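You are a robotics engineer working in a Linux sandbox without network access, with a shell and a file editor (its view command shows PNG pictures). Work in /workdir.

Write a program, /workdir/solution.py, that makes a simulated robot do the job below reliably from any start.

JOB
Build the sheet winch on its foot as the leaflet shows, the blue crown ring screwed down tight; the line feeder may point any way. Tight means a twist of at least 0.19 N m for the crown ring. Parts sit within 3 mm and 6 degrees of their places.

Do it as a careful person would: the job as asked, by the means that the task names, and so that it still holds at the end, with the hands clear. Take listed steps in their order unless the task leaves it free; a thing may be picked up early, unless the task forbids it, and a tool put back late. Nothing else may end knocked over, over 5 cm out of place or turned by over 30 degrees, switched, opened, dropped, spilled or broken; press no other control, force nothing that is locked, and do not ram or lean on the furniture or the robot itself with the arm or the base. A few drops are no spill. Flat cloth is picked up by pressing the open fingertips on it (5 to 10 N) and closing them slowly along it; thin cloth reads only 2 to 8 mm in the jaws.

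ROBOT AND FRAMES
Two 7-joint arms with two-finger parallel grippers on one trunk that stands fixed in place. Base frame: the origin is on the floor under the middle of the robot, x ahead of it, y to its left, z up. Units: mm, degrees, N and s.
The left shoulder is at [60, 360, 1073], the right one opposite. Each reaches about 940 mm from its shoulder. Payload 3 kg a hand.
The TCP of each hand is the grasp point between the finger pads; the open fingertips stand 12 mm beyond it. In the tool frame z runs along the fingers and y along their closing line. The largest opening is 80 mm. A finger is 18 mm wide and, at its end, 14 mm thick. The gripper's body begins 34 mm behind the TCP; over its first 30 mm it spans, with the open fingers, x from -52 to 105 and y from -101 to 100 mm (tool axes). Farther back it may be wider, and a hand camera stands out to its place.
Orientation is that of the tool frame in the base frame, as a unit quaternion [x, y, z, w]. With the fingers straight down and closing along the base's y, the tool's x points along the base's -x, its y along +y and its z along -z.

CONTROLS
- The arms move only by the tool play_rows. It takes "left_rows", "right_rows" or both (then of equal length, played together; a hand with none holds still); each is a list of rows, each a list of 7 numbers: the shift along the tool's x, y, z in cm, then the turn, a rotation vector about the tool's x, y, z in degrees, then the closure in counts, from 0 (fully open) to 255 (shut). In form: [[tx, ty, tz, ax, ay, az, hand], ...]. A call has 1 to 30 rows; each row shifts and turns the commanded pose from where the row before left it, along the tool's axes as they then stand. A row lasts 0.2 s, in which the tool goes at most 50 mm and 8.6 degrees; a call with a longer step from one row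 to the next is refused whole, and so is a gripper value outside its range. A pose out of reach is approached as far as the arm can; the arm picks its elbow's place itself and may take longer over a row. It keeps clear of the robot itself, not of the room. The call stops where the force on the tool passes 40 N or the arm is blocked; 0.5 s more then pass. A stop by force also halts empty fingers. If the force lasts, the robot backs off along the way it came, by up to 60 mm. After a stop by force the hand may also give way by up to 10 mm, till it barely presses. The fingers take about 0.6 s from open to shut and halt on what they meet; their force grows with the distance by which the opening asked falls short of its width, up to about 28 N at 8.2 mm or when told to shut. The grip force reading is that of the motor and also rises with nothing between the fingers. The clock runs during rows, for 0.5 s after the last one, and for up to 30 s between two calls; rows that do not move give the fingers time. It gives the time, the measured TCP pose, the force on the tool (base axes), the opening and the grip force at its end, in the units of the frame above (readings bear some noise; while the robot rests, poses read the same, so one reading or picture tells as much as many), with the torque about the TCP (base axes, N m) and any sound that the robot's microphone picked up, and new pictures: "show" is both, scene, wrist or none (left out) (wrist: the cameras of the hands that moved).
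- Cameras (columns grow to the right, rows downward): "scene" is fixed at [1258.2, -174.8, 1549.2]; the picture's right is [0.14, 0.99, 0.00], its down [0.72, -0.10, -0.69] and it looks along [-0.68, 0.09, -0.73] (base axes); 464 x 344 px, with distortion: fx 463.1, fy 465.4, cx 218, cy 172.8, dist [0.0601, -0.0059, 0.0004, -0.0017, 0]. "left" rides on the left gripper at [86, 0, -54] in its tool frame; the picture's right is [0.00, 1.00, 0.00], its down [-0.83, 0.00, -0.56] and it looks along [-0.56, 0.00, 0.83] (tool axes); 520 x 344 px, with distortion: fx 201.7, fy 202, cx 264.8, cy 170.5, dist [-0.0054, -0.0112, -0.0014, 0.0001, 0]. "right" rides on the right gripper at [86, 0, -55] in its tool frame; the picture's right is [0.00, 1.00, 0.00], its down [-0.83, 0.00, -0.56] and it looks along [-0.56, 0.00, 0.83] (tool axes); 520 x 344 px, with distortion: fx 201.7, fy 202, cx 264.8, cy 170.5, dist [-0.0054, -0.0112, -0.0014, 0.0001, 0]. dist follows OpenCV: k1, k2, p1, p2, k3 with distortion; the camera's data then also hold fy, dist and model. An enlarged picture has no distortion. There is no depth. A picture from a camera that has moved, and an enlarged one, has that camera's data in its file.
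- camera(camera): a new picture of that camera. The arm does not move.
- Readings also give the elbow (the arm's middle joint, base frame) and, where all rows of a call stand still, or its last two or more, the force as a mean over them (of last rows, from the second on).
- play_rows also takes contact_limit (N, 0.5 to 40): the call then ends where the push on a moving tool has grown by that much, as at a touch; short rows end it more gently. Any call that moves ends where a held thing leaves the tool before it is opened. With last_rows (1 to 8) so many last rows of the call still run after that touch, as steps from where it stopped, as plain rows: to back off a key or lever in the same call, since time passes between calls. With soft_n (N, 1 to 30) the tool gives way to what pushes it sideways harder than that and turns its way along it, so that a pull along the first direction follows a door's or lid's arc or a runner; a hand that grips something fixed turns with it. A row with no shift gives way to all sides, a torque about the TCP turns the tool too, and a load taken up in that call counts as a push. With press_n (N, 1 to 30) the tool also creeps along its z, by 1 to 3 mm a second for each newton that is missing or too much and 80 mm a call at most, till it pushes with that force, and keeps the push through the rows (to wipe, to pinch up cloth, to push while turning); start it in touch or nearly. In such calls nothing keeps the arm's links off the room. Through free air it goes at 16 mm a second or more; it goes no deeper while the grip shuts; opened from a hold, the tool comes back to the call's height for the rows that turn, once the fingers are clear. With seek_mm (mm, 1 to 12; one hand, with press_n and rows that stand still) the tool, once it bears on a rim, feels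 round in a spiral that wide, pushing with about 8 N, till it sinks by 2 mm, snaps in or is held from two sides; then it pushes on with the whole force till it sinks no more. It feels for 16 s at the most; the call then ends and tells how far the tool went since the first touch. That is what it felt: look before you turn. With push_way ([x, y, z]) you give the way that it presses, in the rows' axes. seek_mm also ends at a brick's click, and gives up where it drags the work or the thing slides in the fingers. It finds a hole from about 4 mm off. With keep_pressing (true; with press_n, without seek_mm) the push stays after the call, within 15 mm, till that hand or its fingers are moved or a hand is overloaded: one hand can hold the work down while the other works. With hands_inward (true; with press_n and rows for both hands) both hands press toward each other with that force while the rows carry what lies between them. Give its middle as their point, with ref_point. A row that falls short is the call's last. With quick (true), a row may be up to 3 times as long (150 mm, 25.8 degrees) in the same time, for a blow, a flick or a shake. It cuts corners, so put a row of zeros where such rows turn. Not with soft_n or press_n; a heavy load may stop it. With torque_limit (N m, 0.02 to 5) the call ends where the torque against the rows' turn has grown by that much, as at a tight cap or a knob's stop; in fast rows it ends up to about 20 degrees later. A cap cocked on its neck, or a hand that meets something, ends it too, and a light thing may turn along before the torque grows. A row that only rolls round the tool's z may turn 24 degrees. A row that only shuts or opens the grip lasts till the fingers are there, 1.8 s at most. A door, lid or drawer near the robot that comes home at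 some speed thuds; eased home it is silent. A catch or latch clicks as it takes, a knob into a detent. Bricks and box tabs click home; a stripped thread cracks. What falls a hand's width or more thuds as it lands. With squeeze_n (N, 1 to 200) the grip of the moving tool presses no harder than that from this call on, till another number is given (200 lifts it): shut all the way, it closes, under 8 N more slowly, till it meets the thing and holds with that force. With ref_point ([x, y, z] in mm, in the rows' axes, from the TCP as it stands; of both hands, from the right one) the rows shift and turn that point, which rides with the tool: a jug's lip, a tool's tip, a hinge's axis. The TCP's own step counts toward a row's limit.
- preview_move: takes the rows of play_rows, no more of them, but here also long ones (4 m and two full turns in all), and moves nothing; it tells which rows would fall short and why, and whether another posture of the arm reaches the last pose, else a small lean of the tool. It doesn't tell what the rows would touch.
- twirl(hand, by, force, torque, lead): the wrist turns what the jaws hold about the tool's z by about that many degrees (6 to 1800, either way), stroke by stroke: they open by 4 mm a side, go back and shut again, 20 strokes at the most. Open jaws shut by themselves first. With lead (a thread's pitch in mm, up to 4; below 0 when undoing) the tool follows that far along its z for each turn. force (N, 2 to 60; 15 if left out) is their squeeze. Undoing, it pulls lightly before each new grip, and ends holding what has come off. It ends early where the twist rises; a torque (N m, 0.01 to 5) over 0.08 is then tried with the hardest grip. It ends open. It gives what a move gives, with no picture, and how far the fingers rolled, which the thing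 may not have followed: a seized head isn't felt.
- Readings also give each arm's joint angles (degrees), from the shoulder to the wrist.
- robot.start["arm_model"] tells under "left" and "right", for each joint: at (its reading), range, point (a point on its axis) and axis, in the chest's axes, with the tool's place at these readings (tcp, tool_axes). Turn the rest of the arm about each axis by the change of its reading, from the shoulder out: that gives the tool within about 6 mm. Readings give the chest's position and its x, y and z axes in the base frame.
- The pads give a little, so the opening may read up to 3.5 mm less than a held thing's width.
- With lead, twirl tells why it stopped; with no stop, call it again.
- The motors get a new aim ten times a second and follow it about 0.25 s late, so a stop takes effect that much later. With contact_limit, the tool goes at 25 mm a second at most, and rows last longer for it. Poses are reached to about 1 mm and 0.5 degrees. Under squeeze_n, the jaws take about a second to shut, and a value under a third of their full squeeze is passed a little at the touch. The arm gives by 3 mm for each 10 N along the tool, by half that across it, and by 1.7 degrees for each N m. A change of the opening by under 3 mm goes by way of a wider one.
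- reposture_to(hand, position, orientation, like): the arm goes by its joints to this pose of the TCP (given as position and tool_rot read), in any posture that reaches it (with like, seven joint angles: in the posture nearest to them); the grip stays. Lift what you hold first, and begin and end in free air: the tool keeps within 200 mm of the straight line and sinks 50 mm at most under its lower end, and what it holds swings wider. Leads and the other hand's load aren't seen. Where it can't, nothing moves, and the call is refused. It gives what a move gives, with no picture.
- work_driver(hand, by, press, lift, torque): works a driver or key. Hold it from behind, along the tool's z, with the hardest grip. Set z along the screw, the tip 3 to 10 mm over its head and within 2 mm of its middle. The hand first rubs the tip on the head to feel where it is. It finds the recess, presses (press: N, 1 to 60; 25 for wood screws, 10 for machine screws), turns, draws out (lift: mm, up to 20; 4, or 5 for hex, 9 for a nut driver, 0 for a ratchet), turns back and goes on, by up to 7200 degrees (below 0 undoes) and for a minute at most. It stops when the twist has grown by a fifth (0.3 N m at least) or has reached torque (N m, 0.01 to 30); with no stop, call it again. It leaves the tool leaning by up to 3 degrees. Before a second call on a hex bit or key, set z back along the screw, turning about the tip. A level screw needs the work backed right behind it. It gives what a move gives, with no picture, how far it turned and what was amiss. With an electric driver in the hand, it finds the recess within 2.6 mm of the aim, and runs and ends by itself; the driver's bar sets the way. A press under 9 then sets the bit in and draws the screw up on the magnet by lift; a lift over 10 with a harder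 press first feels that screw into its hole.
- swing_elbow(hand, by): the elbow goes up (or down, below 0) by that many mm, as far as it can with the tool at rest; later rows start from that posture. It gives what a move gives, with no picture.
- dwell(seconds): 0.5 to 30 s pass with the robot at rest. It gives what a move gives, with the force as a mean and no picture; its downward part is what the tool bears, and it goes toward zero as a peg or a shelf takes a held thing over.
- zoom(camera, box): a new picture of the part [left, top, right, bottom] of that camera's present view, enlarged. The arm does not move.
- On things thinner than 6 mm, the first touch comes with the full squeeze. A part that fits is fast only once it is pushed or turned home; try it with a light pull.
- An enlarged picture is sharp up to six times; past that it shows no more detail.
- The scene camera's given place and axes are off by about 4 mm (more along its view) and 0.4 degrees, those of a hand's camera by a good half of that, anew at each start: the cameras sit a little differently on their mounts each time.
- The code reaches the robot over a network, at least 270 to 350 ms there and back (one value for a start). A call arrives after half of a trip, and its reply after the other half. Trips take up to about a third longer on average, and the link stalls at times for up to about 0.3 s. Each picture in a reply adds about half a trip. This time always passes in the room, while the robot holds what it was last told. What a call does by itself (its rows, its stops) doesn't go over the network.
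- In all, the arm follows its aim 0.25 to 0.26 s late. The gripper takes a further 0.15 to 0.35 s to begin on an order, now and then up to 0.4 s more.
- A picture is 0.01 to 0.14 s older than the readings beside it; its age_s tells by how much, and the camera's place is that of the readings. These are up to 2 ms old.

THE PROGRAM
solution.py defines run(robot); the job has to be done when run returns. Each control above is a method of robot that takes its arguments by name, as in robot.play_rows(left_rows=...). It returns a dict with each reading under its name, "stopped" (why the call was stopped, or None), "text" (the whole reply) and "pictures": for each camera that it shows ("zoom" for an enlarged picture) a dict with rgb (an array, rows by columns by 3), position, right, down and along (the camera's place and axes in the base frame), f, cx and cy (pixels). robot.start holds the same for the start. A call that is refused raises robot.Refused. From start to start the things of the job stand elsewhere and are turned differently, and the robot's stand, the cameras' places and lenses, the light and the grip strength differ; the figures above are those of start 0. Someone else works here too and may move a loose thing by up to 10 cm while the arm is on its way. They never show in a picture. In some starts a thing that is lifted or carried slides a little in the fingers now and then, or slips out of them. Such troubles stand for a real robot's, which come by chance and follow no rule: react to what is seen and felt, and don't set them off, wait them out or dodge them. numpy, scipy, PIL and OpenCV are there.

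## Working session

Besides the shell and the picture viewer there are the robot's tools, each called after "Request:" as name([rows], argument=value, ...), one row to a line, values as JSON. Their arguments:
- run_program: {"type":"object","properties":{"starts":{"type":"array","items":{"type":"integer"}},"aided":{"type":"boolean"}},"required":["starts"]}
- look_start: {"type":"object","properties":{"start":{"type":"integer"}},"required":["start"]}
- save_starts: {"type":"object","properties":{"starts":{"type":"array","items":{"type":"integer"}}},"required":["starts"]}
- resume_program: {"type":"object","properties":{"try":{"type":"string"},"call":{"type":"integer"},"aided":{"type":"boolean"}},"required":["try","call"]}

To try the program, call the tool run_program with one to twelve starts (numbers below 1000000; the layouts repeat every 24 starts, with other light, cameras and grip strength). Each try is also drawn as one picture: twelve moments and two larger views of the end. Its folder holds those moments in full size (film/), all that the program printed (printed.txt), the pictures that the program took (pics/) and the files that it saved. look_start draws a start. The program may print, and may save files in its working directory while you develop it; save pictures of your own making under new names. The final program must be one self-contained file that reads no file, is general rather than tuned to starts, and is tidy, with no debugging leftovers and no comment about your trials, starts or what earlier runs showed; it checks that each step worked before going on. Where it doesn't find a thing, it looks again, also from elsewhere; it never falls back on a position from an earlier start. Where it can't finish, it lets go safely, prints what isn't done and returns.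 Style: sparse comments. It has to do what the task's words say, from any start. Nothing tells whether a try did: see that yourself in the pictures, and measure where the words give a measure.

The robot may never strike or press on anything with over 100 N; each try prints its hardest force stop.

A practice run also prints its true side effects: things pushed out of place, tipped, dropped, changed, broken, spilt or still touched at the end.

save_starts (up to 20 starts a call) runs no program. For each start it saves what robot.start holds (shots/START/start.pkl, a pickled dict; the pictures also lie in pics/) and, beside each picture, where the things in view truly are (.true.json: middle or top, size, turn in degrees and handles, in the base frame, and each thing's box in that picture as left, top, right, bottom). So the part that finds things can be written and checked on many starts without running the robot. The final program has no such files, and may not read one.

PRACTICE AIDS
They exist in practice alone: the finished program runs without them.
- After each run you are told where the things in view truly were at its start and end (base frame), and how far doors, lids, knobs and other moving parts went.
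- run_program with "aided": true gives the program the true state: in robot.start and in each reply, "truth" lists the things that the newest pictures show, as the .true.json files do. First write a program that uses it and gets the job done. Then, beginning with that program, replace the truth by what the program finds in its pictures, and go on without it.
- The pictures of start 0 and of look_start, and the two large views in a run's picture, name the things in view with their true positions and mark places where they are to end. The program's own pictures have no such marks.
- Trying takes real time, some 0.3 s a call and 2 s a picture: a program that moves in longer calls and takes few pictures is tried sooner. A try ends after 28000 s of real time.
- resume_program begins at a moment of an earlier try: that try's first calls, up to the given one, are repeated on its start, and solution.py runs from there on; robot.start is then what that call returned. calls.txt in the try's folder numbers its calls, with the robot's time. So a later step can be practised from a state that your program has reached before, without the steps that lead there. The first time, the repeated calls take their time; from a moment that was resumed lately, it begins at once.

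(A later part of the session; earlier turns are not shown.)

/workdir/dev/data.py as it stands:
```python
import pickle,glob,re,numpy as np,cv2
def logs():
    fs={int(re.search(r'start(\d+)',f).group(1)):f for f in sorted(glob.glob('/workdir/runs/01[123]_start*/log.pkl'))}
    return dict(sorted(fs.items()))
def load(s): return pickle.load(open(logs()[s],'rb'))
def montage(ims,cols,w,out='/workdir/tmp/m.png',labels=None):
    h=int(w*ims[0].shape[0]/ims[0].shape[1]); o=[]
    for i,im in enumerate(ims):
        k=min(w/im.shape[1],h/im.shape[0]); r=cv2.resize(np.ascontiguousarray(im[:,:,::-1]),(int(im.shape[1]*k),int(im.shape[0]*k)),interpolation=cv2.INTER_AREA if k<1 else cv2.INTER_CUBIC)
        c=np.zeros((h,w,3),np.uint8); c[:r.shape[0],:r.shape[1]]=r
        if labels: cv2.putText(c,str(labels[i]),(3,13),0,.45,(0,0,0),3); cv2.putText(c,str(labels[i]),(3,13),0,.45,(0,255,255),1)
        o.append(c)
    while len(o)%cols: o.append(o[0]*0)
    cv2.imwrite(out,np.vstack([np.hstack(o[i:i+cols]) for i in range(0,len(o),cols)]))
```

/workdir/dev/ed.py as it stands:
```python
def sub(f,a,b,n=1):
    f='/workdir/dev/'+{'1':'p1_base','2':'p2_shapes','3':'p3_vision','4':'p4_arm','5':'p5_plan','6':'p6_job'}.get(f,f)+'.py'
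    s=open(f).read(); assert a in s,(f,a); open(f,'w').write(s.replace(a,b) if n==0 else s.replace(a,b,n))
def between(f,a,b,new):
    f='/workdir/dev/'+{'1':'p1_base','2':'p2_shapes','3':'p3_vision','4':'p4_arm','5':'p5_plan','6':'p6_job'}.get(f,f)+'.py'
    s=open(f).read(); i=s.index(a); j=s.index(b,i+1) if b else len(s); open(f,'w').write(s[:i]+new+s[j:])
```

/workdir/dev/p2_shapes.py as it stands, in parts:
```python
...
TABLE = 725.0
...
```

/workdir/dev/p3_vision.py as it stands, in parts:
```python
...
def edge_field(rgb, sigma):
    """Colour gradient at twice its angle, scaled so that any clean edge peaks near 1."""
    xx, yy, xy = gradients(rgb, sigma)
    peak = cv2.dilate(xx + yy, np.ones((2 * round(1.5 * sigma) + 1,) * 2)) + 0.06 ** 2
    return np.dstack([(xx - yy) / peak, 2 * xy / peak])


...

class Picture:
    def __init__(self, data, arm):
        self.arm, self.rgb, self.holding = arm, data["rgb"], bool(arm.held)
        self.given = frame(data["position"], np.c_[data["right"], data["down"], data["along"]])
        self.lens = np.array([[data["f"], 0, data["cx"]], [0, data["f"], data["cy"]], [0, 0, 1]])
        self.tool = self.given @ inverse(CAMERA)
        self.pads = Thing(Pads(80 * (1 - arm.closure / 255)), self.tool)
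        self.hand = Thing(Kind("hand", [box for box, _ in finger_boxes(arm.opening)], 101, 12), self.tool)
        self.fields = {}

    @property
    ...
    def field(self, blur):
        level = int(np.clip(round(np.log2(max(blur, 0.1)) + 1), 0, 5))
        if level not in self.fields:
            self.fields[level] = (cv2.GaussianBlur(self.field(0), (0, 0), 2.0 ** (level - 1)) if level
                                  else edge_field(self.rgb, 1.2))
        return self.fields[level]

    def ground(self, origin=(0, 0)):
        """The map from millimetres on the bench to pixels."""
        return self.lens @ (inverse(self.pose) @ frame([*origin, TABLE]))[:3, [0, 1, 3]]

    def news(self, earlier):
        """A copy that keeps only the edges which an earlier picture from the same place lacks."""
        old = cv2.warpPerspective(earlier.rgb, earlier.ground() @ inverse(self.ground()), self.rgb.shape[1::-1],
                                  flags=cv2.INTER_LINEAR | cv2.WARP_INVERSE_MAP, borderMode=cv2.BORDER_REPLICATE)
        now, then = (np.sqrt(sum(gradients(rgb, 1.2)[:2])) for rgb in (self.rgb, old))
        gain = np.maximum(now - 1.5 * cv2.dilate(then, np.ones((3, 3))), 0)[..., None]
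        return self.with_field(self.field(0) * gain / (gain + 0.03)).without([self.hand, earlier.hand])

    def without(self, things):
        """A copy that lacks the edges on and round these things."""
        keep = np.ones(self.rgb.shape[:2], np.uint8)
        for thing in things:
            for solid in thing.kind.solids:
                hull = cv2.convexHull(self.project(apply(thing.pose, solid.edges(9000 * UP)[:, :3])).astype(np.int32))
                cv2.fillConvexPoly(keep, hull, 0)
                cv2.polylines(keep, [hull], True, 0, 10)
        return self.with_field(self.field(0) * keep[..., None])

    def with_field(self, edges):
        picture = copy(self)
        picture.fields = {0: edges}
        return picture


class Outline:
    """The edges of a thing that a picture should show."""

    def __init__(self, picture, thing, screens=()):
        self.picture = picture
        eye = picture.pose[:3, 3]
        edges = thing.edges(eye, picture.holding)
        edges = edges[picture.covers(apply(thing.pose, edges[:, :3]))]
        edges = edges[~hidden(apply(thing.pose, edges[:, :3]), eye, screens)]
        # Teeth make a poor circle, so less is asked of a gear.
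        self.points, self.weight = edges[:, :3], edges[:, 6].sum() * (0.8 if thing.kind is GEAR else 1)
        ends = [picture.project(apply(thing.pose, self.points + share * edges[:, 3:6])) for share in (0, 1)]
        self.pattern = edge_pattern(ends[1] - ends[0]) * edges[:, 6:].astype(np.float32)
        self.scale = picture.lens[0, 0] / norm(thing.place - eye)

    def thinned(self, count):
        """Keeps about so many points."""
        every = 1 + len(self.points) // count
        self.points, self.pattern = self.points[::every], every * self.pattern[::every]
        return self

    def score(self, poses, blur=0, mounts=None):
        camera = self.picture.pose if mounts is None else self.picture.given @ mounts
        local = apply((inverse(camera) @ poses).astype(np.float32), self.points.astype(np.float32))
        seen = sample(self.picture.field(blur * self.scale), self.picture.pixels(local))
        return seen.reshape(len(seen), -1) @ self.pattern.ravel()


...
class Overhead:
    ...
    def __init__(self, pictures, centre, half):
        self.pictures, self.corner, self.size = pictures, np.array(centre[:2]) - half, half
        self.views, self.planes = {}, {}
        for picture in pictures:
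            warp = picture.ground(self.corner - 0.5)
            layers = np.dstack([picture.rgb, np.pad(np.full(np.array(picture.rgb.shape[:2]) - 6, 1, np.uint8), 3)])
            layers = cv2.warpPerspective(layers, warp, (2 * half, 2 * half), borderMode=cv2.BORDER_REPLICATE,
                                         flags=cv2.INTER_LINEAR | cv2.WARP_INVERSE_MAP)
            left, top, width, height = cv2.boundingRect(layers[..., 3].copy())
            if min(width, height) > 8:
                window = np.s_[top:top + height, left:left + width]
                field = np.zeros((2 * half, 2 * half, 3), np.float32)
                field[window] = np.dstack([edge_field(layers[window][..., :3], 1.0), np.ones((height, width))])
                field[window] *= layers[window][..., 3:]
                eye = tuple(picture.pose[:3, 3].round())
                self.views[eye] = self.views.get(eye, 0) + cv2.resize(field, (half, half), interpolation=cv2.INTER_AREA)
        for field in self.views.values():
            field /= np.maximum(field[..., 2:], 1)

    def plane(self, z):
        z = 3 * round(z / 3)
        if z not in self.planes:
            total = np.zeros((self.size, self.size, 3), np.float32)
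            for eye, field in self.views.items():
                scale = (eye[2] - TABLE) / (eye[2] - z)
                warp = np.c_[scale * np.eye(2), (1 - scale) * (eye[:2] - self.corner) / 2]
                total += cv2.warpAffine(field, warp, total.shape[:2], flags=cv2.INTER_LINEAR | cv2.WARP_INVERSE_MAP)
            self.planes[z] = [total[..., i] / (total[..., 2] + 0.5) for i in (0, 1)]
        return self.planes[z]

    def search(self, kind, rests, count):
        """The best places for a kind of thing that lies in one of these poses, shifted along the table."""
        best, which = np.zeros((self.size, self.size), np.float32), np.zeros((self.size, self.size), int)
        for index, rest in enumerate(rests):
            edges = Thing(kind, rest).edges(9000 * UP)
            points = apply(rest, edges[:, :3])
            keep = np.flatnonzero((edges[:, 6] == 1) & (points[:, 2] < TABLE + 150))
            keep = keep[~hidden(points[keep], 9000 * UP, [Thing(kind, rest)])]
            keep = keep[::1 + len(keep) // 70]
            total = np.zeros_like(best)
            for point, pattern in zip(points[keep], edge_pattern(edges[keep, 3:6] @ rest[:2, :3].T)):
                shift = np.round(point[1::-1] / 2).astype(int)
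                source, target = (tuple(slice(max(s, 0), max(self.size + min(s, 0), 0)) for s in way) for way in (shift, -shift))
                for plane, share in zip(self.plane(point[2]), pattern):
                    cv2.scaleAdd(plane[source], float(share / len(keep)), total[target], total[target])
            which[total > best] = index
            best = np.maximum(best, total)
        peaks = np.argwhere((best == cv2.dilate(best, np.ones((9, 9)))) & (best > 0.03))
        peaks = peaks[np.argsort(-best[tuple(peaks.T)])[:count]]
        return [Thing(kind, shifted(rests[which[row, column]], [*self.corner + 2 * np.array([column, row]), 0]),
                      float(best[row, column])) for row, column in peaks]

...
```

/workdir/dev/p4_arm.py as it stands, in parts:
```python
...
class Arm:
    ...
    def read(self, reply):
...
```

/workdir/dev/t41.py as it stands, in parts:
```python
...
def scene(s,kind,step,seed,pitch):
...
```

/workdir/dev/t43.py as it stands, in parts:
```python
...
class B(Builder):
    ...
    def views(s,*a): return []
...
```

```bash
cd /workdir; cat dev/debug.py dev/rl.py dev/lg.sh dev/fault.json dev/build.sh; ls runs/024_start32 | head; cat dev/ed.py
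```

```text
# ======== development wrapper (not part of the final program)
import time as _time, traceback as _tb, pickle as _pk, os as _os, json as _json
np.set_printoptions(precision=1, suppress=True, linewidth=220)
_D = dict(n=0, t=0.0, depth=0, log=open("log.txt", "w", buffering=1), jl=open("joints.txt", "w", buffering=1), ov=0, troubles=-1, msgs=[], truth=[], t0=_time.time())


def _log(*a):
    print("%6.1f #%-4d" % (_D["t"], _D["n"]) + " " * _D["depth"], *a, file=_D["log"])


def _fmt(v):
    if isinstance(v, Thing):
        return "%s@%s tilt%.0f m%.2f" % (v.kind.name, v.place, slant(v.pose), v.match)
    if isinstance(v, Arm):
        return v.side
    if isinstance(v, Kind):
        return v.name
    if isinstance(v, Pick):
        return "pick(%s w%.0f play%.0f %s c%.0f)" % (v.arm.side, v.grip.width, v.grip.play, _fmt(v.tool), v.cost)
    if isinstance(v, Grip):
        return "grip(w%.0f)" % v.width
    if isinstance(v, np.ndarray) and v.shape == (4, 4):
        return "%s%s" % (v[:3, 3], Rotation.from_matrix(DOWN @ v[:3, :3]).as_euler("ZXY", degrees=True).round() * [-1, 1, 1])
    if isinstance(v, (float, np.floating)):
        return "%.2f" % v
    if isinstance(v, (list, tuple)) and len(v) < 5:
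        return "(" + ", ".join(_fmt(x) for x in v) + ")"
    if isinstance(v, (int, str, bool, np.bool_, type(None))):
        return str(v)
    return type(v).__name__


def _truth():
    return " ".join("%s%s t%s" % (t["name"].split()[-1][:4], [round(c) for c in t.get("centre", [])], t.get("tilt")) for t in _D["truth"]
                    if t.get("tilt") and t["name"] != "leaflet")


class _Robot:
    def __init__(self, robot):
        self._r, self.start, self.Refused = robot, robot.start, robot.Refused

    def __getattr__(self, name):
        f = getattr(self._r, name)

        def call(**k):
            try:
                r = f(**k)
            except self.Refused as e:
                _log("REFUSED", name, str(e)[:300], {a: np.round(b, 1).tolist() if isinstance(b, list) else b for a, b in k.items() if not a.endswith("_rows")})
                raise
            _D["n"] += 1
            _D["t"] = r.get("time", _D["t"])
            if r.get("truth"):
                _D["truth"] = r["truth"]
            side = "left" if "left_rows" in k or k.get("hand") == "left" else "right"
            if side + "_elbow" in r and name != "zoom":
                T = frame(r[side + "_position"], Rotation.from_quat(r[side + "_tool_rot"]).as_matrix())
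                sh = np.array([60, 360 if side == "left" else -360, 0]); w = (T[:3, 3] - 230 * T[:3, 2] - sh)[:2]; e = (np.array(r[side + "_elbow"]) - sh)[:2]
                print("%6.1f #%d" % (_D["t"], _D["n"]), side[0], name[0], _fmt(T), np.array(r[side + "_joint angles"]).round(), np.array(r[side + "_elbow"]).round(),
                      "off %.0f" % ((w[0] * e[1] - w[1] * e[0]) / norm(w)), file=_D["jl"])
            opts = {a: b for a, b in k.items() if not a.endswith("_rows")}
            if name != "zoom" and (name != "reposture_to" and set(opts) - {"contact_limit"} or r.get("stopped") or "sound" in r.get("text", "")):
                extra = [l for l in r["text"].split("\n") if not l.startswith(("left", "right", "chest", "time", "truth"))]
                _log("·", name[:5], side[0], opts, "p", r.get(side + "_position"), "F", r.get(side + "_wrist_force"), "o", r.get(side + "_opening"),
                     "STOP " + r["stopped"][:40] if r.get("stopped") else "", " | ".join(extra)[:400])
            return r
        return call


def _wrap(cls, name):
    f = getattr(cls, name)

    def g(self, *a, **k):
        _log(">", name, ", ".join(_fmt(x) for x in a), k or "")
        if name == "recover":
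            _D["troubles"] += 1
        _D["depth"] += 1
        t0 = _time.process_time()
        try:
            r = f(self, *a, **k)
        except Exception as e:
            if e is not _D.get("last"):
                _D["last"] = e
                _log("!!", name, repr(e), "truth:", _truth())
                _D["msgs"].append("%d:%s" % (len(self.built), str(e)[-45:]))
            raise
        finally:
            _D["depth"] -= 1
        if r is not None or _time.process_time() - t0 > 3:
            _log("<", name, _fmt(r), "cpu%.0f" % (_time.process_time() - t0))
        if name == "survey":
            _log("seen", " ".join("%s(%.0f,%.0f t%.0f m%.0f)" % (t.kind.name.split()[-1][:4], *t.place[:2], slant(t.pose), 100 * t.match) for t in self.around + self.loose))
        return r
    setattr(cls, name, g)


def _overlay(p, thing, others):
    im = np.ascontiguousarray(p.rgb[:, :, ::-1]).copy()
    o = Outline(p, thing, [thing, p.hand, *others])
    for (u, v), w in zip(p.project(apply(thing.pose, o.points)), norm(o.pattern)):
        cv2.circle(im, (int(u * 4), int(v * 4)), 4, (255, 0, 255) if w > .5 else (255, 255, 0), -1, cv2.LINE_AA, 2)
    return im


_refine = refine


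def refine(thing, pictures, spread, others=(), about=None, rounds=10):
    r = _refine(thing, pictures, spread, others, about, rounds)
    if 0 < len(pictures) <= 4 and r.kind is not FEEDER_RING and not _D.get('quiet'):
        _D["ov"] += 1
        _log("~ ov%03d" % _D["ov"], _fmt(r), "moved", r.place - thing.place)
        cv2.imwrite("ov%03d.jpg" % _D["ov"], _overlay(pictures[0], r, others))
        with open("ov%03d.pkl" % _D["ov"], "wb") as f:
            _pk.dump(dict(pics=[dict(jpg=cv2.imencode(".png", p.rgb)[1], given=p.given, lens=p.lens, tool=p.tool, mount=p.arm.mount_error, opening=p.arm.opening, side=p.arm.side)
                                for p in pictures], kind=thing.kind.name, start=thing.pose, result=r.pose, spread=spread, about=about,
                          others=[(t.kind.name, t.pose) for t in others], truth=_D["truth"]), f)
    return r


for _n in [n for n in vars(Builder) if not n.startswith("_") and n not in
           ("things", "other", "park", "use", "seat", "free_spots", "run", "view", "travel", "routes", "routes_aside", "find_upright", "find_surroundings", "release", "missing", "fixture", "in_place", "find_shaft", "look_over", "face", "inset")]:
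    if callable(getattr(Builder, _n)):
        _wrap(Builder, _n)


_creep, _fingers = Arm.creep, Arm.fingers


def _c(self, pose, limit):
    r = _creep(self, pose, limit)
    _log("creep to", pose[:3, 3], "err", self.pose[:3, 3] - pose[:3, 3], rotation_vector(self.pose[:3, :3] @ pose[:3, :3].T), "lag", self.pose[:3, 3] - self.aim[:3, 3], "F", self.force)
    return r


def _f(self, width, **k):
    r = _fingers(self, width, **k)
    _log("fingers", width, "->", self.opening, _fmt(self.pose), "F", self.force)
    return r


Arm.creep, Arm.fingers = _c, _f
_calibrate = calibrate


def calibrate(arm, *a):
    r = _calibrate(arm, *a)
    _log("cal", arm.side, _fmt(r), arm.mount_error[:3, 3], rotation_vector(arm.mount_error[:3, :3]) * 10,
         [round(float(o.score(o.picture.pads.pose[None])[0] / o.weight), 2) for o in [Outline(p, p.pads) for p in a[2]]])
    return r


_FAULTS = _json.load(open("/workdir/dev/fault.json")) if _os.path.exists("/workdir/dev/fault.json") else {}
_take, _hunt, _newness = Builder.take, hunt, newness


def _dump(p):
    return dict(jpg=cv2.imencode(".png", p.rgb)[1], given=p.given, lens=p.lens, tool=p.tool, mount=p.arm.mount_error, opening=p.arm.opening, side=p.arm.side)


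def hunt(kind, spot, views, news, others):
    t0 = _time.process_time()
    _D["quiet"] = True
    r = _hunt(kind, spot, views, news, others)
    _D["quiet"] = False
    _D["ov"] += 1
    _log("hunt ov%03d" % _D["ov"], kind.name, spot, "->", _fmt(r), r and r.centre, "cpu%.0f" % (_time.process_time() - t0), "truth:", _truth())
    if r:
        cv2.imwrite("ov%03d.jpg" % _D["ov"], _overlay(views[0], r, others))
    with open("ov%03d.pkl" % _D["ov"], "wb") as f:
        near = [p for p in news if p.covers(spot[None])[0]]
        _pk.dump(dict(pics=[_dump(p) for p in views], news=[dict(_dump(p), field=p.fields[0].astype(np.float16)) for p in near], kind=kind.name, spot=spot, start=frame(spot),
                      result=r.pose if r else frame(spot), others=[(t.kind.name, t.pose) for t in others], truth=_D["truth"]), f)
    return r


def newness(spots, news):
    r = _newness(spots, news)
    _log("newness", spots[r.argmax()], "%.2f" % r.max())
    return r


def _faulty_take(self, part, pick):
    _take(self, part, pick)
    step = str(len(self.built))
    if step in _D["faults"] and part.kind is STEPS[len(self.built)][0]:
        todo, arm = _D["faults"][step], pick.arm
        share, tilt, z = todo.pop(0)
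        if not todo:
            del _D["faults"][step]
        tool = raised(arm.aim, z)
        tool[:2, 3] += share * (self.foot.place - tool[:3, 3])[:2]
        if tilt:
            tools = tool_pose(tool[:3, 3], grid(circling(18), [0], [arm.angles(tool)[2] + tilt]))
            c = stand_costs(arm, tools, [Grip(np.eye(4), 60)], self.things())[:, 0]
            tool = tools[(c + np.random.default_rng(int(_D["t"])).uniform(0, 6, len(c))).argmin()]
        _log("FAULT", part.kind.name, share, tool[:3, 3])
        self.travel(arm, tool)
        arm.fingers(min(arm.opening + 12, 80))
        arm.fingers(0)
        raise Trouble("injected drop")


Builder.take = _faulty_take


class _Enough(Exception):
    pass


_advance = Builder.advance


def _limited(self):
    if len(self.built) >= _D["faults"].get("stop", 99):
        raise _Enough()
    odd = [p for p in self.loose if p.kind is STEPS[len(self.built)][0] and p not in self.first_things]
    if odd and _D["faults"].pop("shove", 0):
        self.handled = odd[0]
        self.shove(odd[0])
        raise Trouble("injected shove")
    return _advance(self)


Builder.advance = _limited
_recover = Builder.recover


def _bounded(self):
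    _D.setdefault("rec", []).append(len(self.built))
    if _D["rec"].count(len(self.built)) > _D["faults"].get("tries", 5):
        raise _Enough()
    return _recover(self)


Builder.recover = _bounded


def run(robot):
    key = _os.getcwd().split("start")[-1].strip("/")
    _D["faults"] = _FAULTS.get(key, {})
    _log("key", key, _os.getcwd())
    for name in _D["faults"].get("first", [])[::-1]:
        STEPS.insert(0, STEPS.pop([s[0] for s in STEPS].index(globals()[name])))
    b = Builder(_Robot(robot))
    try:
        b.run()
        if b.tight and _D["faults"].get("torque"):
            arm, grip = b.active, GRIPS[CROWN][1]
            seats = arm.foot.pose @ frame(CROWN_HOME * UP) @ SPINS
            tool = seats[stand_costs(arm, seats, [grip], b.things(b.built[-1])).argmin()] @ grip.tool
            arm.fingers(64)
            b.travel(arm, shifted(tool, 35 * UP))
            for gap in (20, 5, 0):
                arm.creep(shifted(tool, gap * UP), 6)
            arm.look(b.built[-1].rim())
            arm.fingers(0)
            for _ in range(8):
                stop = arm.play([arm.aim @ turn("z", 0.25)] * 3, squeeze_n=200)
                _log("TORQUE", arm.reply[arm.side + "_torque"], arm.angles(arm.pose), arm.opening, stop)
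                if abs(arm.reply[arm.side + "_torque"][2]) > 0.25:
                    break
            arm.fingers(70)
            arm.look(b.built[-1].rim())
            arm.go(shifted(arm.aim, 60 * UP))
    except _Enough:
        pass
    except Exception:
        _log(_tb.format_exc())
        print(_tb.format_exc()[-300:])
    _log("end; real %.0f s, cpu %.0f s" % (_time.time() - _D["t0"], _time.process_time()))
    print("built", len(b.built), "tight", b.tight, "t", _D["t"], _D["msgs"])
# loads pictures of a run: Run('021_start3').surveys() -> list of 16 Pictures each; .pics(a,b) by call number
exec(open('/workdir/dev/vt.py').read())
import json,os
class Run:
    def __init__(s,name):
        s.dir='/workdir/runs/%s/'%name; s.log=open(s.dir+'log.txt').read().split('\n'); s.arms={k:FA(k) for k in('right','left')}
        for l in s.log:
            m=re.search(r'cal (\w+) foot@\[(.*?)\].*?\[(.*?)\] \[(.*?)\]',l)
            if m:
                f=lambda i:np.array(m.group(i).split(),float); a=s.arms[m.group(1)]; a.mount_error=nudge(np.r_[f(3),f(4)/10]); a.foot=Thing(FOOT,frame(f(2))@turn('z',90.*(abs(f(2)[0]-750)<20)))
        s.foot=s.arms['right'].foot
        s.side={}; s.open={}
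        for l in open(s.dir+'joints.txt'):
            w=l.split(); s.side[int(w[1][1:])]={'l':'left','r':'right'}[w[2]]
        files=sorted(int(f[:-10]) for f in os.listdir(s.dir+'pics') if f.endswith('zoom.json'))
        s.zooms=[int(l.split()[0]) for l in open(s.dir+'calls.txt') if l.split()[-1]=='zoom']; s.file=dict(zip(s.zooms,files)); s.nf=(len(files),len(s.zooms))
    def pic(s,n,opening=80):
        d=json.load(open(s.dir+'pics/%03d_zoom.json'%s.file[n])); d['rgb']=cv2.imread(s.dir+'pics/%03d_zoom.png'%s.file[n])[:,:,::-1].copy()
        a=s.arms[s.side[max(k for k in s.side if k<n)]]; a.opening=opening; p=Picture(d,a); p.n=n; return p
    def calls(s,pat): return [int(re.search(r'#(\d+)',l).group(1)) for l in s.log if re.search(pat,l)]
    def after(s,n,k): return [s.pic(z) for z in [z for z in s.zooms if z>n][:k]]
    def surveys(s,k=99): return [s.after(n,24) for n in s.calls('> survey')[:k]]
def crop(p,P,r=30,k=3):
    uv=p.project(np.array([P],float))[0]; sc=p.lens[0,0]/norm(p.pose[:3,3]-P); h=int(r*sc)
    return cv2.getRectSubPix(np.ascontiguousarray(p.rgb),(2*h,2*h),(float(uv[0]),float(uv[1])))
#!/bin/bash
# lg.sh run [pattern] [width] [from_t] [to_t]: compact log
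grep -E "^ *[0-9.]+ #" /workdir/runs/$1/log.txt | awk -v a=${4:-0} -v b=${5:-99999} '$1>=a && $1<=b' | grep -E "${2:-.}" | sed -E 's/ +/ /g; s/\[ /[/g; s/ #[0-9]+ / /; s/\.[0-9]//' | cut -c1-${3:-200}
{"48": {"first": ["SHAFT"], "stop": 1, "0": [[0.05, 8, 960]], "tries": 4},
 "49": {"first": ["SHAFT"], "stop": 1, "0": [[0.1, -14, 940]], "tries": 4},
 "50": {"first": ["DRUM", "JAW", "FEEDER", "SHAFT"], "stop": 4, "1": [[0.45, 55, 880]], "3": [[0.0, 10, 1000]], "tries": 4},
 "58": {"first": ["DRUM", "JAW", "SHAFT"], "stop": 3, "1": [[0.2, 50, 880]], "2": [[0.2, 12, 1020]], "tries": 4},
 "55": {"first": ["DRUM", "JAW", "SHAFT"], "stop": 3, "0": [[0.1, 0, 960]], "1": [[0.3, 60, 860]], "2": [[0.0, 6, 930]], "tries": 4},
 "59": {"first": ["SHAFT"], "stop": 1, "0": [[0.5, 10, 1030]], "tries": 4}}
#!/bin/bash
# build.sh [debug]: concatenates the sources into solution.py
cd /workdir; cat dev/p1_base.py dev/p2_shapes.py dev/p3_vision.py dev/p4_arm.py dev/p5_plan.py dev/p6_job.py > solution.py
[ -n "$1" ] && cat dev/debug.py >> solution.py
python -c "import ast;ast.parse(open('solution.py').read())"; wc -l solution.py
calls.txt
film
film.png
joints.txt
log.txt
ov001.jpg
ov001.pkl
ov002.jpg
ov002.pkl
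ov003.jpg
def sub(f,a,b,n=1):
    f='/workdir/dev/'+{'1':'p1_base','2':'p2_shapes','3':'p3_vision','4':'p4_arm','5':'p5_plan','6':'p6_job'}.get(f,f)+'.py'
    s=open(f).read(); assert a in s,(f,a); open(f,'w').write(s.replace(a,b) if n==0 else s.replace(a,b,n))
def between(f,a,b,new):
    f='/workdir/dev/'+{'1':'p1_base','2':'p2_shapes','3':'p3_vision','4':'p4_arm','5':'p5_plan','6':'p6_job'}.get(f,f)+'.py'
    s=open(f).read(); i=s.index(a); j=s.index(b,i+1) if b else len(s); open(f,'w').write(s[:i]+new+s[j:])
```

```bash
cd /workdir; cat dev/vt.py | head -40; timeout 500 python dev/t43.py 024_start32 2 2>&1 | tail -30
```

```text
import sys,time; sys.path.insert(0,'/workdir/dev')
from data import *
for f in ('p1_base','p2_shapes','p3_vision'): exec(compile(open('/workdir/dev/%s.py'%f).read(),f,'exec'))
np.set_printoptions(precision=2,suppress=True,linewidth=200)
class FA:
    def __init__(s,side): s.side=side; s.mount_error=np.eye(4); s.opening=80; s.closure=0; s.pose=np.eye(4); s.held=None
def pics(L,key,arms):
    out=[]
    for e in L[key]:
        a=arms[e['side']]; a.pose=e['pose']; a.opening=e['opening']; out.append(Picture(e['pic'],a))
    return out
def overlay(p,things,k=1,others=(),crop=None):
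    im=cv2.resize(np.ascontiguousarray(p.rgb),None,fx=k,fy=k,interpolation=cv2.INTER_CUBIC); allp=[]
    for t in things:
        o=Outline(p,t,[t,p.hand]+[x for x in others if x is not t]); uv=(p.project(apply(t.pose,o.points))+.5)*k-.5
        for (u,v),w in zip(uv,norm(o.pattern)): cv2.circle(im,(int(u*4),int(v*4)),4,(255,0,255) if w>.5 else (0,255,255),-1,cv2.LINE_AA,2)
        allp.append(uv)
    if crop:
        uv=np.vstack(allp)
        if len(uv):
            lo=np.maximum(uv.min(0)-crop,0).astype(int); hi=(uv.max(0)+crop).astype(int); im=im[lo[1]:hi[1],lo[0]:hi[0]]
    return im
def mont(ims,cols,w,h=None,labels=None,out='/workdir/tmp/m.png'):
    montage([np.zeros((h or int(w*.66),w,3),np.uint8)]*0+[pad(i,w,h or int(w*.66)) for i in ims],cols,w,out,labels)
def pad(im,w,h):
    k=min(w/im.shape[1],h/im.shape[0]); r=cv2.resize(im,(max(1,int(im.shape[1]*k)),max(1,int(im.shape[0]*k))),interpolation=cv2.INTER_AREA if k<1 else cv2.INTER_CUBIC)
    o=np.zeros((h,w,3),np.uint8); o[:r.shape[0],:r.shape[1]]=r; return o
def cal_all(starts=None,show=False):
    out={}
    for s in starts or logs():
        L=load(s); arms={k:FA(k) for k in('right','left')}; P=pics(L,'calib',arms)
        for k,a in arms.items():
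            ps=[p for p in P if p.arm is a]
            f=calibrate(a,Thing(FOOT,frame([*(L['foot'][:2] if s!=6 else (610,150)),TABLE])@turn('z',90.*(s in(5,10,15)))),ps)
            if show: print(s,k[0],len(ps),f.place[:2],rotation_vector(f.pose[:3,:3])[2].round(1),round(f.match,2),a.mount_error[:3,3],rotation_vector(a.mount_error[:3,:3]))
            out[s,k]=(a.mount_error,f.pose)
    pickle.dump(out,open('/workdir/tmp/cal.pkl','wb')); return out
def loaded(s):
    C=pickle.load(open('/workdir/tmp/cal.pkl','rb')); L=load(s); arms={k:FA(k) for k in('right','left')}
    for k in arms: arms[k].mount_error=C[s,k][0]; arms[k].foot=Thing(FOOT,C[s,k][1])
import 82 now 83 shared 42 t1
pics 101 now 98 shared 44 t1
foot 170 now 170 shared 49 t3
around 245 now 246 shared 49 t6
survey 283 now 283 shared 49 t10
[('flet', 609, 271, 0.66), ('lock', 640, -122, 0.5), ('sing', 985, 11, 0.43), ('haft', 651, -122, 0.47), ('drum', 812, 149, 0.51), (' jaw', 856, -11, 0.46), ('ring', 830, -124, 0.6), ('acer', 459, 193, 0.69), ('ring', 601, 185, 0.71), ('gear', 423, 105, 0.64), ('gear', 457, -106, 0.46), ('eder', 780, -138, 0.54), ('cage', 427, -19, 0.53), ('cage', 333, 207, 0.5), (' pin', 400, -63, 0.48), (' pin', 355, -106, 0.33)]
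pics 283 now 283 shared 49 t10
around 283 now 283 shared 49 t11
news 307 now 307 shared 49 t12
moved 427 now 303 shared 49 t390
pics 427 now 321 shared 49 t391
around 427 now 371 shared 49 t392
news 427 now 371 shared 49 t393
```

```bash
cd /workdir; for s in 39 53 42; do echo "== $s"; bash dev/lg.sh 025_start$s "> (take|make_way|shove)|< (look_in|plan_as|lower|study)|!!|hunt.*-> [a-z]|FAULT|REFUSED|seen|STOP" 260 | tail -22; done
```

```text
== 39
 110 < study (line feeder@[822.5 40.4 740.7] tilt8 m0.41) cpu1
 126 < study () cpu1
 139 < study () cpu1
 139 seen leaf(927,65 t0 m70) bloc(592,5 t0 m52) hous(708,-387 t0 m43) shaf(592,-5 t0 m53) drum(841,-237 t0 m44) jaw(672,-257 t0 m56) ring(580,-245 t0 m64) spac(879,156 t0 m61) ring(787,181 t0 m72) gear(567,161 t0 m62) gear(615,257 t0 m49) feed(823,40 t8 m41) 
 139 > make_way line feeder@[822.5 40.4 740.7] tilt8 m0.41 {'wanted': False}
 139 < plan_aside None cpu3
 139 < plan_aside (pick(left w37 play10 [875.8 156.4 741.7][168. 0. 25.] c3), [649.1 178.9 725. ][180. 0. 180.]) cpu0
 139 > take bearing spacer@[878.7 155.8 725. ] tilt0 m0.61, pick(left w37 play10 [875.8 156.4 741.7][168. 0. 25.] c3) 
 166 < look_in_hand 0.86 cpu0
 169 · play_ l {'contact_limit': 3} p [646.3, 179.4, 740.8] F [0.1, 0.1, -0.4] o 35.7 STOP stopped in row 3 (left hand): the force stopped in row 3 (left hand): the force on the tool changed by as much as was asked; the commanded pose now lies on the row's lin
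 187 < study (bearing spacer@[650.8 180. 725. ] tilt0 m0.66) cpu0
 187 > make_way line feeder@[822.5 40.4 740.7] tilt8 m0.41 {'wanted': False}
 187 < plan_aside None cpu3
 187 > shove line feeder@[822.5 40.4 740.7] tilt8 m0.41 
 210 · play_ l {'contact_limit': 4} p [855.9, 26.6, 765.1] F [-1.0, 0.6, 0.6] o 0.0 STOP stopped in row 2 (left hand): the force stopped in row 2 (left hand): the force on the tool changed by as much as was asked; the commanded pose now lies on the row's line,
 214 !! make_way Trouble('no grip suits the line feeder') truth: feed[825, 59, 736] t9
== 53
 110 < study (line feeder@[621.5 -20.8 733.7] tilt179 m0.52) cpu1
 127 < study (gear pin@[791.7 138.5 725. ] tilt0 m0.51) cpu0
 127 seen leaf(965,45 t0 m71) bloc(572,-57 t0 m54) hous(708,-386 t0 m43) shaf(572,-68 t0 m44) drum(820,-188 t0 m47) jaw(667,-207 t0 m49) ring(529,-250 t0 m58) spac(855,300 t0 m60) ring(661,147 t0 m66) gear(559,163 t0 m60) gear(851,221 t0 m55) feed(621,-21 t179
 127 > take gear pin@[553.5 243.2 725. ] tilt0 m0.37, pick(right w10 play10 [557.6 238.7 752.4][-48. 0. 20.] c3) 
 160 < look_in_hand 0.73 cpu0
 166 · play_ r {'contact_limit': 8} p [754.7, -52.4, 764.6] F [0.2, -1.1, 0.8] o 8.8 STOP stopped in row 5 (right hand): the force stopped in row 5 (right hand): the force on the tool changed by as much as was asked; the commanded pose now lies on the row's li
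 166 < lower True cpu0
 175 > take gear pin@[791.7 138.5 725. ] tilt0 m0.51, pick(left w10 play10 [794.2 143. 751.4][61. 0. 10.] c2) 
 207 < look_in_hand 1.71 cpu0
 212 · play_ l {'contact_limit': 8} p [753.4, 29.5, 771.1] F [-0.3, -0.4, 0.4] o 8.8 STOP stopped in row 4 (left hand): the force stopped in row 4 (left hand): the force on the tool changed by as much as was asked; the commanded pose now lies on the row's line
 219 · play_ l {'press_n': 9, 'seek_mm': 4, 'push_way': [-0.17250006494505646, -0.028571828233314618, 0.9845950326024183]} p [752.3, 29.9, 762.9] F [1.1, -0.4, 1.2] o 8.9 STOP stopped in row 3 (left hand): it sank an the left tool went since the first touch: [
 219 < lower True cpu0
 228 > take gear@[559. 163.2 725. ] tilt0 m0.60, pick(right w37 play10 [564.1 163.2 740.9][0. 0. 10.] c1) 
 260 < look_in_hand 1.02 cpu0
 265 · play_ r {'contact_limit': 8} p [753.5, -51.7, 763.2] F [0.8, 1.3, -0.8] o 37.6 STOP stopped in row 6 (right hand): the force stopped in row 6 (right hand): the force on the tool changed by as much as was asked; the commanded pose now lies on the row's l
 265 < lower True cpu0
 274 > take gear@[850.7 221.2 725. ] tilt0 m0.55, pick(left w37 play10 [846. 219.1 740.9][-156. 0. 10.] c3) 
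== 42
 121 seen leaf(959,-104 t0 m64) bloc(579,34 t0 m50) hous(711,-387 t0 m49) shaf(577,24 t0 m51) drum(828,-222 t0 m54) jaw(597,-147 t0 m54) ring(692,-273 t0 m68) spac(900,303 t0 m61) ring(904,228 t0 m69) gear(766,174 t0 m53) gear(566,264 t0 m47) feed(806,95 t32 m
 121 > make_way line feeder@[806. 94.7 735.8] tilt32 m0.49 {'wanted': False}
 121 < plan_aside (pick(left w42 play10 [802. 100.7 750.7][80. 18. 7.] c9), [611.9 207.9 732. ][-140. 0. 160.]) cpu1
 121 > take line feeder@[806. 94.7 735.8] tilt32 m0.49, pick(left w42 play10 [802. 100.7 750.7][80. 18. 7.] c9) 
 151 < look_in_hand 4.47 cpu0
 151 < look_in_hand 1.07 cpu0
 155 · play_ l {'contact_limit': 3} p [612.1, 210.7, 750.0] F [-0.2, 0.1, -0.9] o 40.2 STOP stopped in row 3 (left hand): the force stopped in row 3 (left hand): the force on the tool changed by as much as was asked; the commanded pose now lies on the row's li
 171 < study (line feeder@[612.5 207.3 733.3] tilt20 m0.51) cpu1
 171 > take gear pin@[610.4 -227.1 725. ] tilt0 m0.42, pick(left w10 play10 [604.5 -225.2 752.4][162. -0. 20.] c2) 
 195 < look_in_hand 0.57 cpu0
 201 · play_ l {'contact_limit': 8} p [746.1, -51.8, 772.4] F [-0.1, -0.1, 0.5] o 8.6 STOP stopped in row 4 (left hand): the force stopped in row 4 (left hand): the force on the tool changed by as much as was asked; the commanded pose now lies on the row's lin
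 203 · play_ l {'press_n': 9, 'seek_mm': 4, 'push_way': [-0.34377010100646327, 0.005099841042616404, 0.9390399934376308]} p [746.1, -51.1, 764.1] F [0.6, 1.0, 0.7] o 8.6 STOP stopped in row 3 (left hand): it sank an the left tool went since the first touch: [-
 203 < lower True cpu0
 213 > take gear pin@[660.2 2.1 725. ] tilt0 m0.44, pick(left w10 play10 [661.5 9.9 755.6][80. 0. 50.] c24) 
 240 < look_in_hand 0.98 cpu0
 244 · play_ l {'contact_limit': 8} p [751.5, 33.8, 775.3] F [-0.1, 0.3, 0.5] o 8.0 STOP stopped in row 3 (left hand): the force stopped in row 3 (left hand): the force on the tool changed by as much as was asked; the commanded pose now lies on the row's line,
 251 · play_ l {'press_n': 9, 'seek_mm': 4, 'push_way': [-0.7547850538127935, -0.01403142471158686, 0.6558221112934366]} p [750.7, 35.0, 766.9] F [1.0, -0.1, 0.0] o 7.9 STOP stopped in row 3 (left hand): it sank an the left tool went since the first touch: [-1
 251 < lower True cpu0
 262 > take gear@[566.4 263.7 725. ] tilt0 m0.47, pick(left w37 play10 [571.3 268.1 742.2][42. 0. 25.] c3) 
 274 · play_ l {'contact_limit': 6} p [572.0, 269.0, 749.1] F [0.0, 0.6, 0.6] o 46.8 STOP stopped in row 3 (left hand): the force stopped in row 3 (left hand): the force on the tool changed by as much as was asked; the commanded pose now lies on the row's line
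 274 !! take Trouble('the fingers met something on their way to the gear') truth: feed[604, 235, 740] t180
 288 < study (gear@[566.4 264.8 725. ] tilt0 m0.47) cpu0
```

```bash
cd /workdir; mkdir -p dev/v6; cp dev/p*.py dev/debug.py dev/v6/; cat > tmp/e.py <<'EOF'
exec(open('/workdir/dev/ed.py').read())
sub('3','''class Picture:
''','''@lru_cache(40)
def blurred_edges(picture, level):
    if level:
        return cv2.GaussianBlur(blurred_edges(picture, 0), (0, 0), 2.0 ** (level - 1))
    return edge_field(picture.rgb, 1.2) * picture.mask


class Picture:
''')
sub('3','''        self.fields = {}
''','''        self.mask = np.float16(1)
''')
between('3','        level = int(np.clip(round(np.log2','    def ground','''        return blurred_edges(self, int(np.clip(round(np.log2(max(blur, 0.1)) + 1), 0, 5)))

''')
sub('3','''np.ones((3, 3))), 0)[..., None]
        return self.with_field(self.field(0) * gain / (gain + 0.03))''','''np.ones((3, 3))), 0)
        return self.masked(gain / (gain + 0.03))''')
between('3','        return self.with_field(self.field(0) * keep','class Outline','''        return self.masked(keep)

    def masked(self, shares):
        picture = copy(self)
        picture.mask = self.mask * shares[..., None].astype(np.float16)
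        return picture


''')
sub('3','''        best, which = np.zeros((self.size, self.size), np.float32), np.zeros((self.size, self.size), int)
''','''        best, which = np.zeros((self.size, self.size), np.float32), np.zeros((self.size, self.size), int)
        plane_at = lru_cache(None)(self.plane)
''')
sub('3','zip(self.plane(point[2]), pattern)','zip(plane_at(3 * round(point[2] / 3)), pattern)')
between('3','        z = 3 * round(z / 3)','    def search','''        total = np.zeros((self.size, self.size, 3), np.float32)
        for eye, field in self.views.items():
            scale = (eye[2] - TABLE) / (eye[2] - z)
            warp = np.c_[scale * np.eye(2), (1 - scale) * (eye[:2] - self.corner) / 2]
            total += cv2.warpAffine(field, warp, total.shape[:2], flags=cv2.INTER_LINEAR | cv2.WARP_INVERSE_MAP)
        return [total[..., i] / (total[..., 2] + 0.5) for i in (0, 1)]

''')
sub('3','self.views, self.planes = {}, {}','self.views = {}')
sub('debug','p.fields[0].astype','p.field(0).astype')
EOF
python tmp/e.py; grep -n "fields" dev/*.py | grep -v "^dev/v" | cut -c1-160 | head; timeout 500 python dev/t43.py 024_start32 2>&1 | tail -30 | cut -c1-400
```

```text
dev/t24.py:4:    q=copy.copy(p); q.fields={}; q.rgb=cv2.resize(p.rgb,None,fx=k,fy=k,interpolation=cv2.INTER_AREA); q.lens=p.lens.copy(); q.lens[:2]*=k; q.lens[:
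import 83 now 83 shared 42 t1
pics 101 now 99 shared 44 t1
foot 162 now 162 shared 49 t3
around 200 now 200 shared 49 t6
survey 228 now 201 shared 49 t10
[('flet', 609, 271, 0.66), ('lock', 640, -122, 0.5), ('sing', 985, 11, 0.43), ('haft', 651, -122, 0.47), ('drum', 812, 149, 0.51), (' jaw', 856, -11, 0.46), ('ring', 830, -124, 0.6), ('acer', 459, 193, 0.69), ('ring', 601, 185, 0.71), ('gear', 423, 105, 0.64), ('gear', 457, -106, 0.46), ('eder', 780, -138, 0.54), ('cage', 427, -19, 0.53), ('cage', 333, 207, 0.5), (' pin', 400, -63, 0.48), (' pin',
```

```bash
cd /workdir; bash dev/lg.sh 025_start42 "feeder|feed\[" 200 100 172 | tail -24; ls runs/025_start42 | tail -3; cat dev/t29.py; python - <<'EOF'
import json,glob
for s in (18,):
    for f in glob.glob('/workdir/shots/%d/pics/*scene.true.json'%s):
        for t in json.load(open(f)):
            if 'feeder' in str(t): print(t)
EOF
```

```text
 109 ~ ov001 line feeder@[806. 94.7 735.8] tilt32 m0.49 moved [0.3 -0.6 1. ]
 109 ~ ov002 line feeder@[805.9 94.7 735.9] tilt32 m0.49 moved [0.1 0.1 -0.5]
 109 ~ ov003 line feeder@[804.1 98.7 743.1] tilt146 m0.44 moved [-0. 0.1 -0.1]
 109 < study (line feeder@[806. 94.7 735.8] tilt32 m0.49) cpu1
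 121 > make_way line feeder@[806. 94.7 735.8] tilt32 m0.49 {'wanted': False}
 121 > set_aside line feeder@[806. 94.7 735.8] tilt32 m0.49, False 
 121 > plan_aside line feeder@[806. 94.7 735.8] tilt32 m0.49, False 
 121 > take line feeder@[806. 94.7 735.8] tilt32 m0.49, pick(left w42 play10 [802. 100.7 750.7][80. 18. 7.] c9) 
 135 ~ ov007 line feeder@[805.1 95.8 736.5] tilt30 m0.48 moved [-0.8 1.1 0.7]
 151 ~ ov008 line feeder@[612.8 208.2 751. ] tilt20 m0.46 moved [1.5 -0.3 1.4]
 151 ~ ov009 line feeder@[612.6 208.2 751.2] tilt20 m0.46 moved [1.2 -0.3 1.6]
 151 ~ ov010 line feeder@[613.3 208.1 750.9] tilt20 m0.45 moved [0.3 -0.1 -0.2]
 151 ~ ov011 line feeder@[613.6 208.1 750.7] tilt20 m0.46 moved [0.6 -0.1 -0.4]
 158 > study line feeder@[611.9 207.9 732. ] tilt19 m0.00 
 158 > views line feeder@[611.9 207.9 732. ] tilt19 m0.00 
 171 ~ ov012 line feeder@[612.5 207.3 733.2] tilt20 m0.50 moved [0.5 -0.6 1.2]
 171 ~ ov013 line feeder@[612.5 207.3 733.3] tilt20 m0.51 moved [0. 0. 0.1]
 171 ~ ov014 line feeder@[614.5 209.2 741. ] tilt159 m0.43 moved [0.1 0.2 0.2]
 171 < study (line feeder@[612.5 207.3 733.3] tilt20 m0.51) cpu1
pics
printed.txt
solution.py
exec(open('/workdir/dev/vt.py').read())
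import glob
ims=[];lab=[]
for a in sys.argv[1:]:
    r,n=a.split(':'); d=ov('/workdir/runs/%s/ov%03d.pkl'%(r,int(n))); p=d['P'][0]; t=d['thing']; s=Thing(t.kind,d['start'])
    uv=p.project(np.vstack([s.rim(),t.rim()])); lo=np.maximum(uv.min(0)-25,0).astype(int); hi=(uv.max(0)+25).astype(int); k=3
    for th in ([],[s],[t]):
        ims.append(overlay(p,th,k)[k*lo[1]:k*hi[1],k*lo[0]:k*hi[0]]); lab.append(a)
mont(ims,6,300,330,lab)
```

```bash
cd /workdir; python dev/t29.py 025_start42:1 025_start42:13 025_start42:15 025_start42:16; bash dev/lg.sh 025_start42 "." 220 262 290 | tail -24; python - <<'EOF'
import pickle
for n in (1,13):
    d=pickle.load(open('/workdir/runs/025_start42/ov%03d.pkl'%n,'rb'))
    for t in d['truth']:
        if 'feeder' in t['name']: print(t)
EOF
```

```text
 262 fingers 80 -> 79.5 [705.4 -17.7 924.9][45. -0. -12.] F [0.1 -0.1 0.4]
 262 ~ ov022 gear pin@[749.8 27.4 737. ] tilt0 m0.76 moved [-0.2 0.3 -0. ]
 262 < seated True cpu0
 262 > count_in gear pin@[750. 27.1 737. ] tilt0 m0.00 
 262 > advance 
 262 > take gear@[566.4 263.7 725. ] tilt0 m0.47, pick(left w37 play10 [571.3 268.1 742.2][42. 0. 25.] c3) 
 266 fingers 47 -> 46.8 [705.4 -17.8 924.9][45. -0. -12.] F [0.1 -0.1 0. ]
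 270 ~ ov023 gear@[566.4 265.2 725. ] tilt0 m0.51 moved [-0. 1.5 0. ]
 272 creep to [571.3 269.6 757.3] err [0.3 1. 0.1] [-0.1 -0.2 -0.1] lag [-0. 0.4 0.4] F [-0.9 -0.1 -0.7]
 274 · play_ l {'contact_limit': 6} p [572.0, 269.0, 749.1] F [0.0, 0.6, 0.6] o 46.8 STOP stopped in row 3 (left hand): the force stopped in row 3 (left hand): the force on the tool changed by as much as was asked; the c
 274 creep to [571.3 269.6 747.2] err [0.7 -0.1 2. ] [0.3 0.4 -0.1] lag [0. 0. 0.] F [0. 0.6 0.6]
 274 !! take Trouble('the fingers met something on their way to the gear') truth: feed[604, 235, 740] t180
 274 > recover 
 274 > free_hand 
 276 > survey 
 276 > study gear@[566.4 263.7 725. ] tilt0 m0.47, 0.35 
 276 > views gear@[566.4 263.7 725. ] tilt0 m0.47 
 281 fingers 80 -> 79.8 [518.9 276.3 925.2][-15. 0. 4.] F [-0.3 -0.1 -0.1]
 288 < views (Picture, Picture, Picture) cpu0
 288 ~ ov024 gear@[566.4 264.4 724.8] tilt2 m0.48 moved [0. 0.6 -0.2]
 288 ~ ov025 gear@[566.5 264.3 724.8] tilt2 m0.48 moved [0.1 -0.1 -0. ]
 288 ~ ov026 gear@[566.4 264.8 725. ] tilt0 m0.47 moved [-0. 0.3 0. ]
 288 < study (gear@[566.4 264.8 725. ] tilt0 m0.47) cpu0
{'name': 'line feeder', 'centre': [811.0, 82.0, 736.0], 'size': [68.0, 42.0, 31.0], 'yaw': -68.0, 'tilt': 30, 'foot_top_z': [706.0, 767.0]}
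{'name': 'line feeder', 'centre': [602.0, 197.0, 730.0], 'size': [68.0, 42.0, 31.0], 'yaw': -136.0, 'tilt': 20, 'foot_top_z': [704.0, 756.0]}
```

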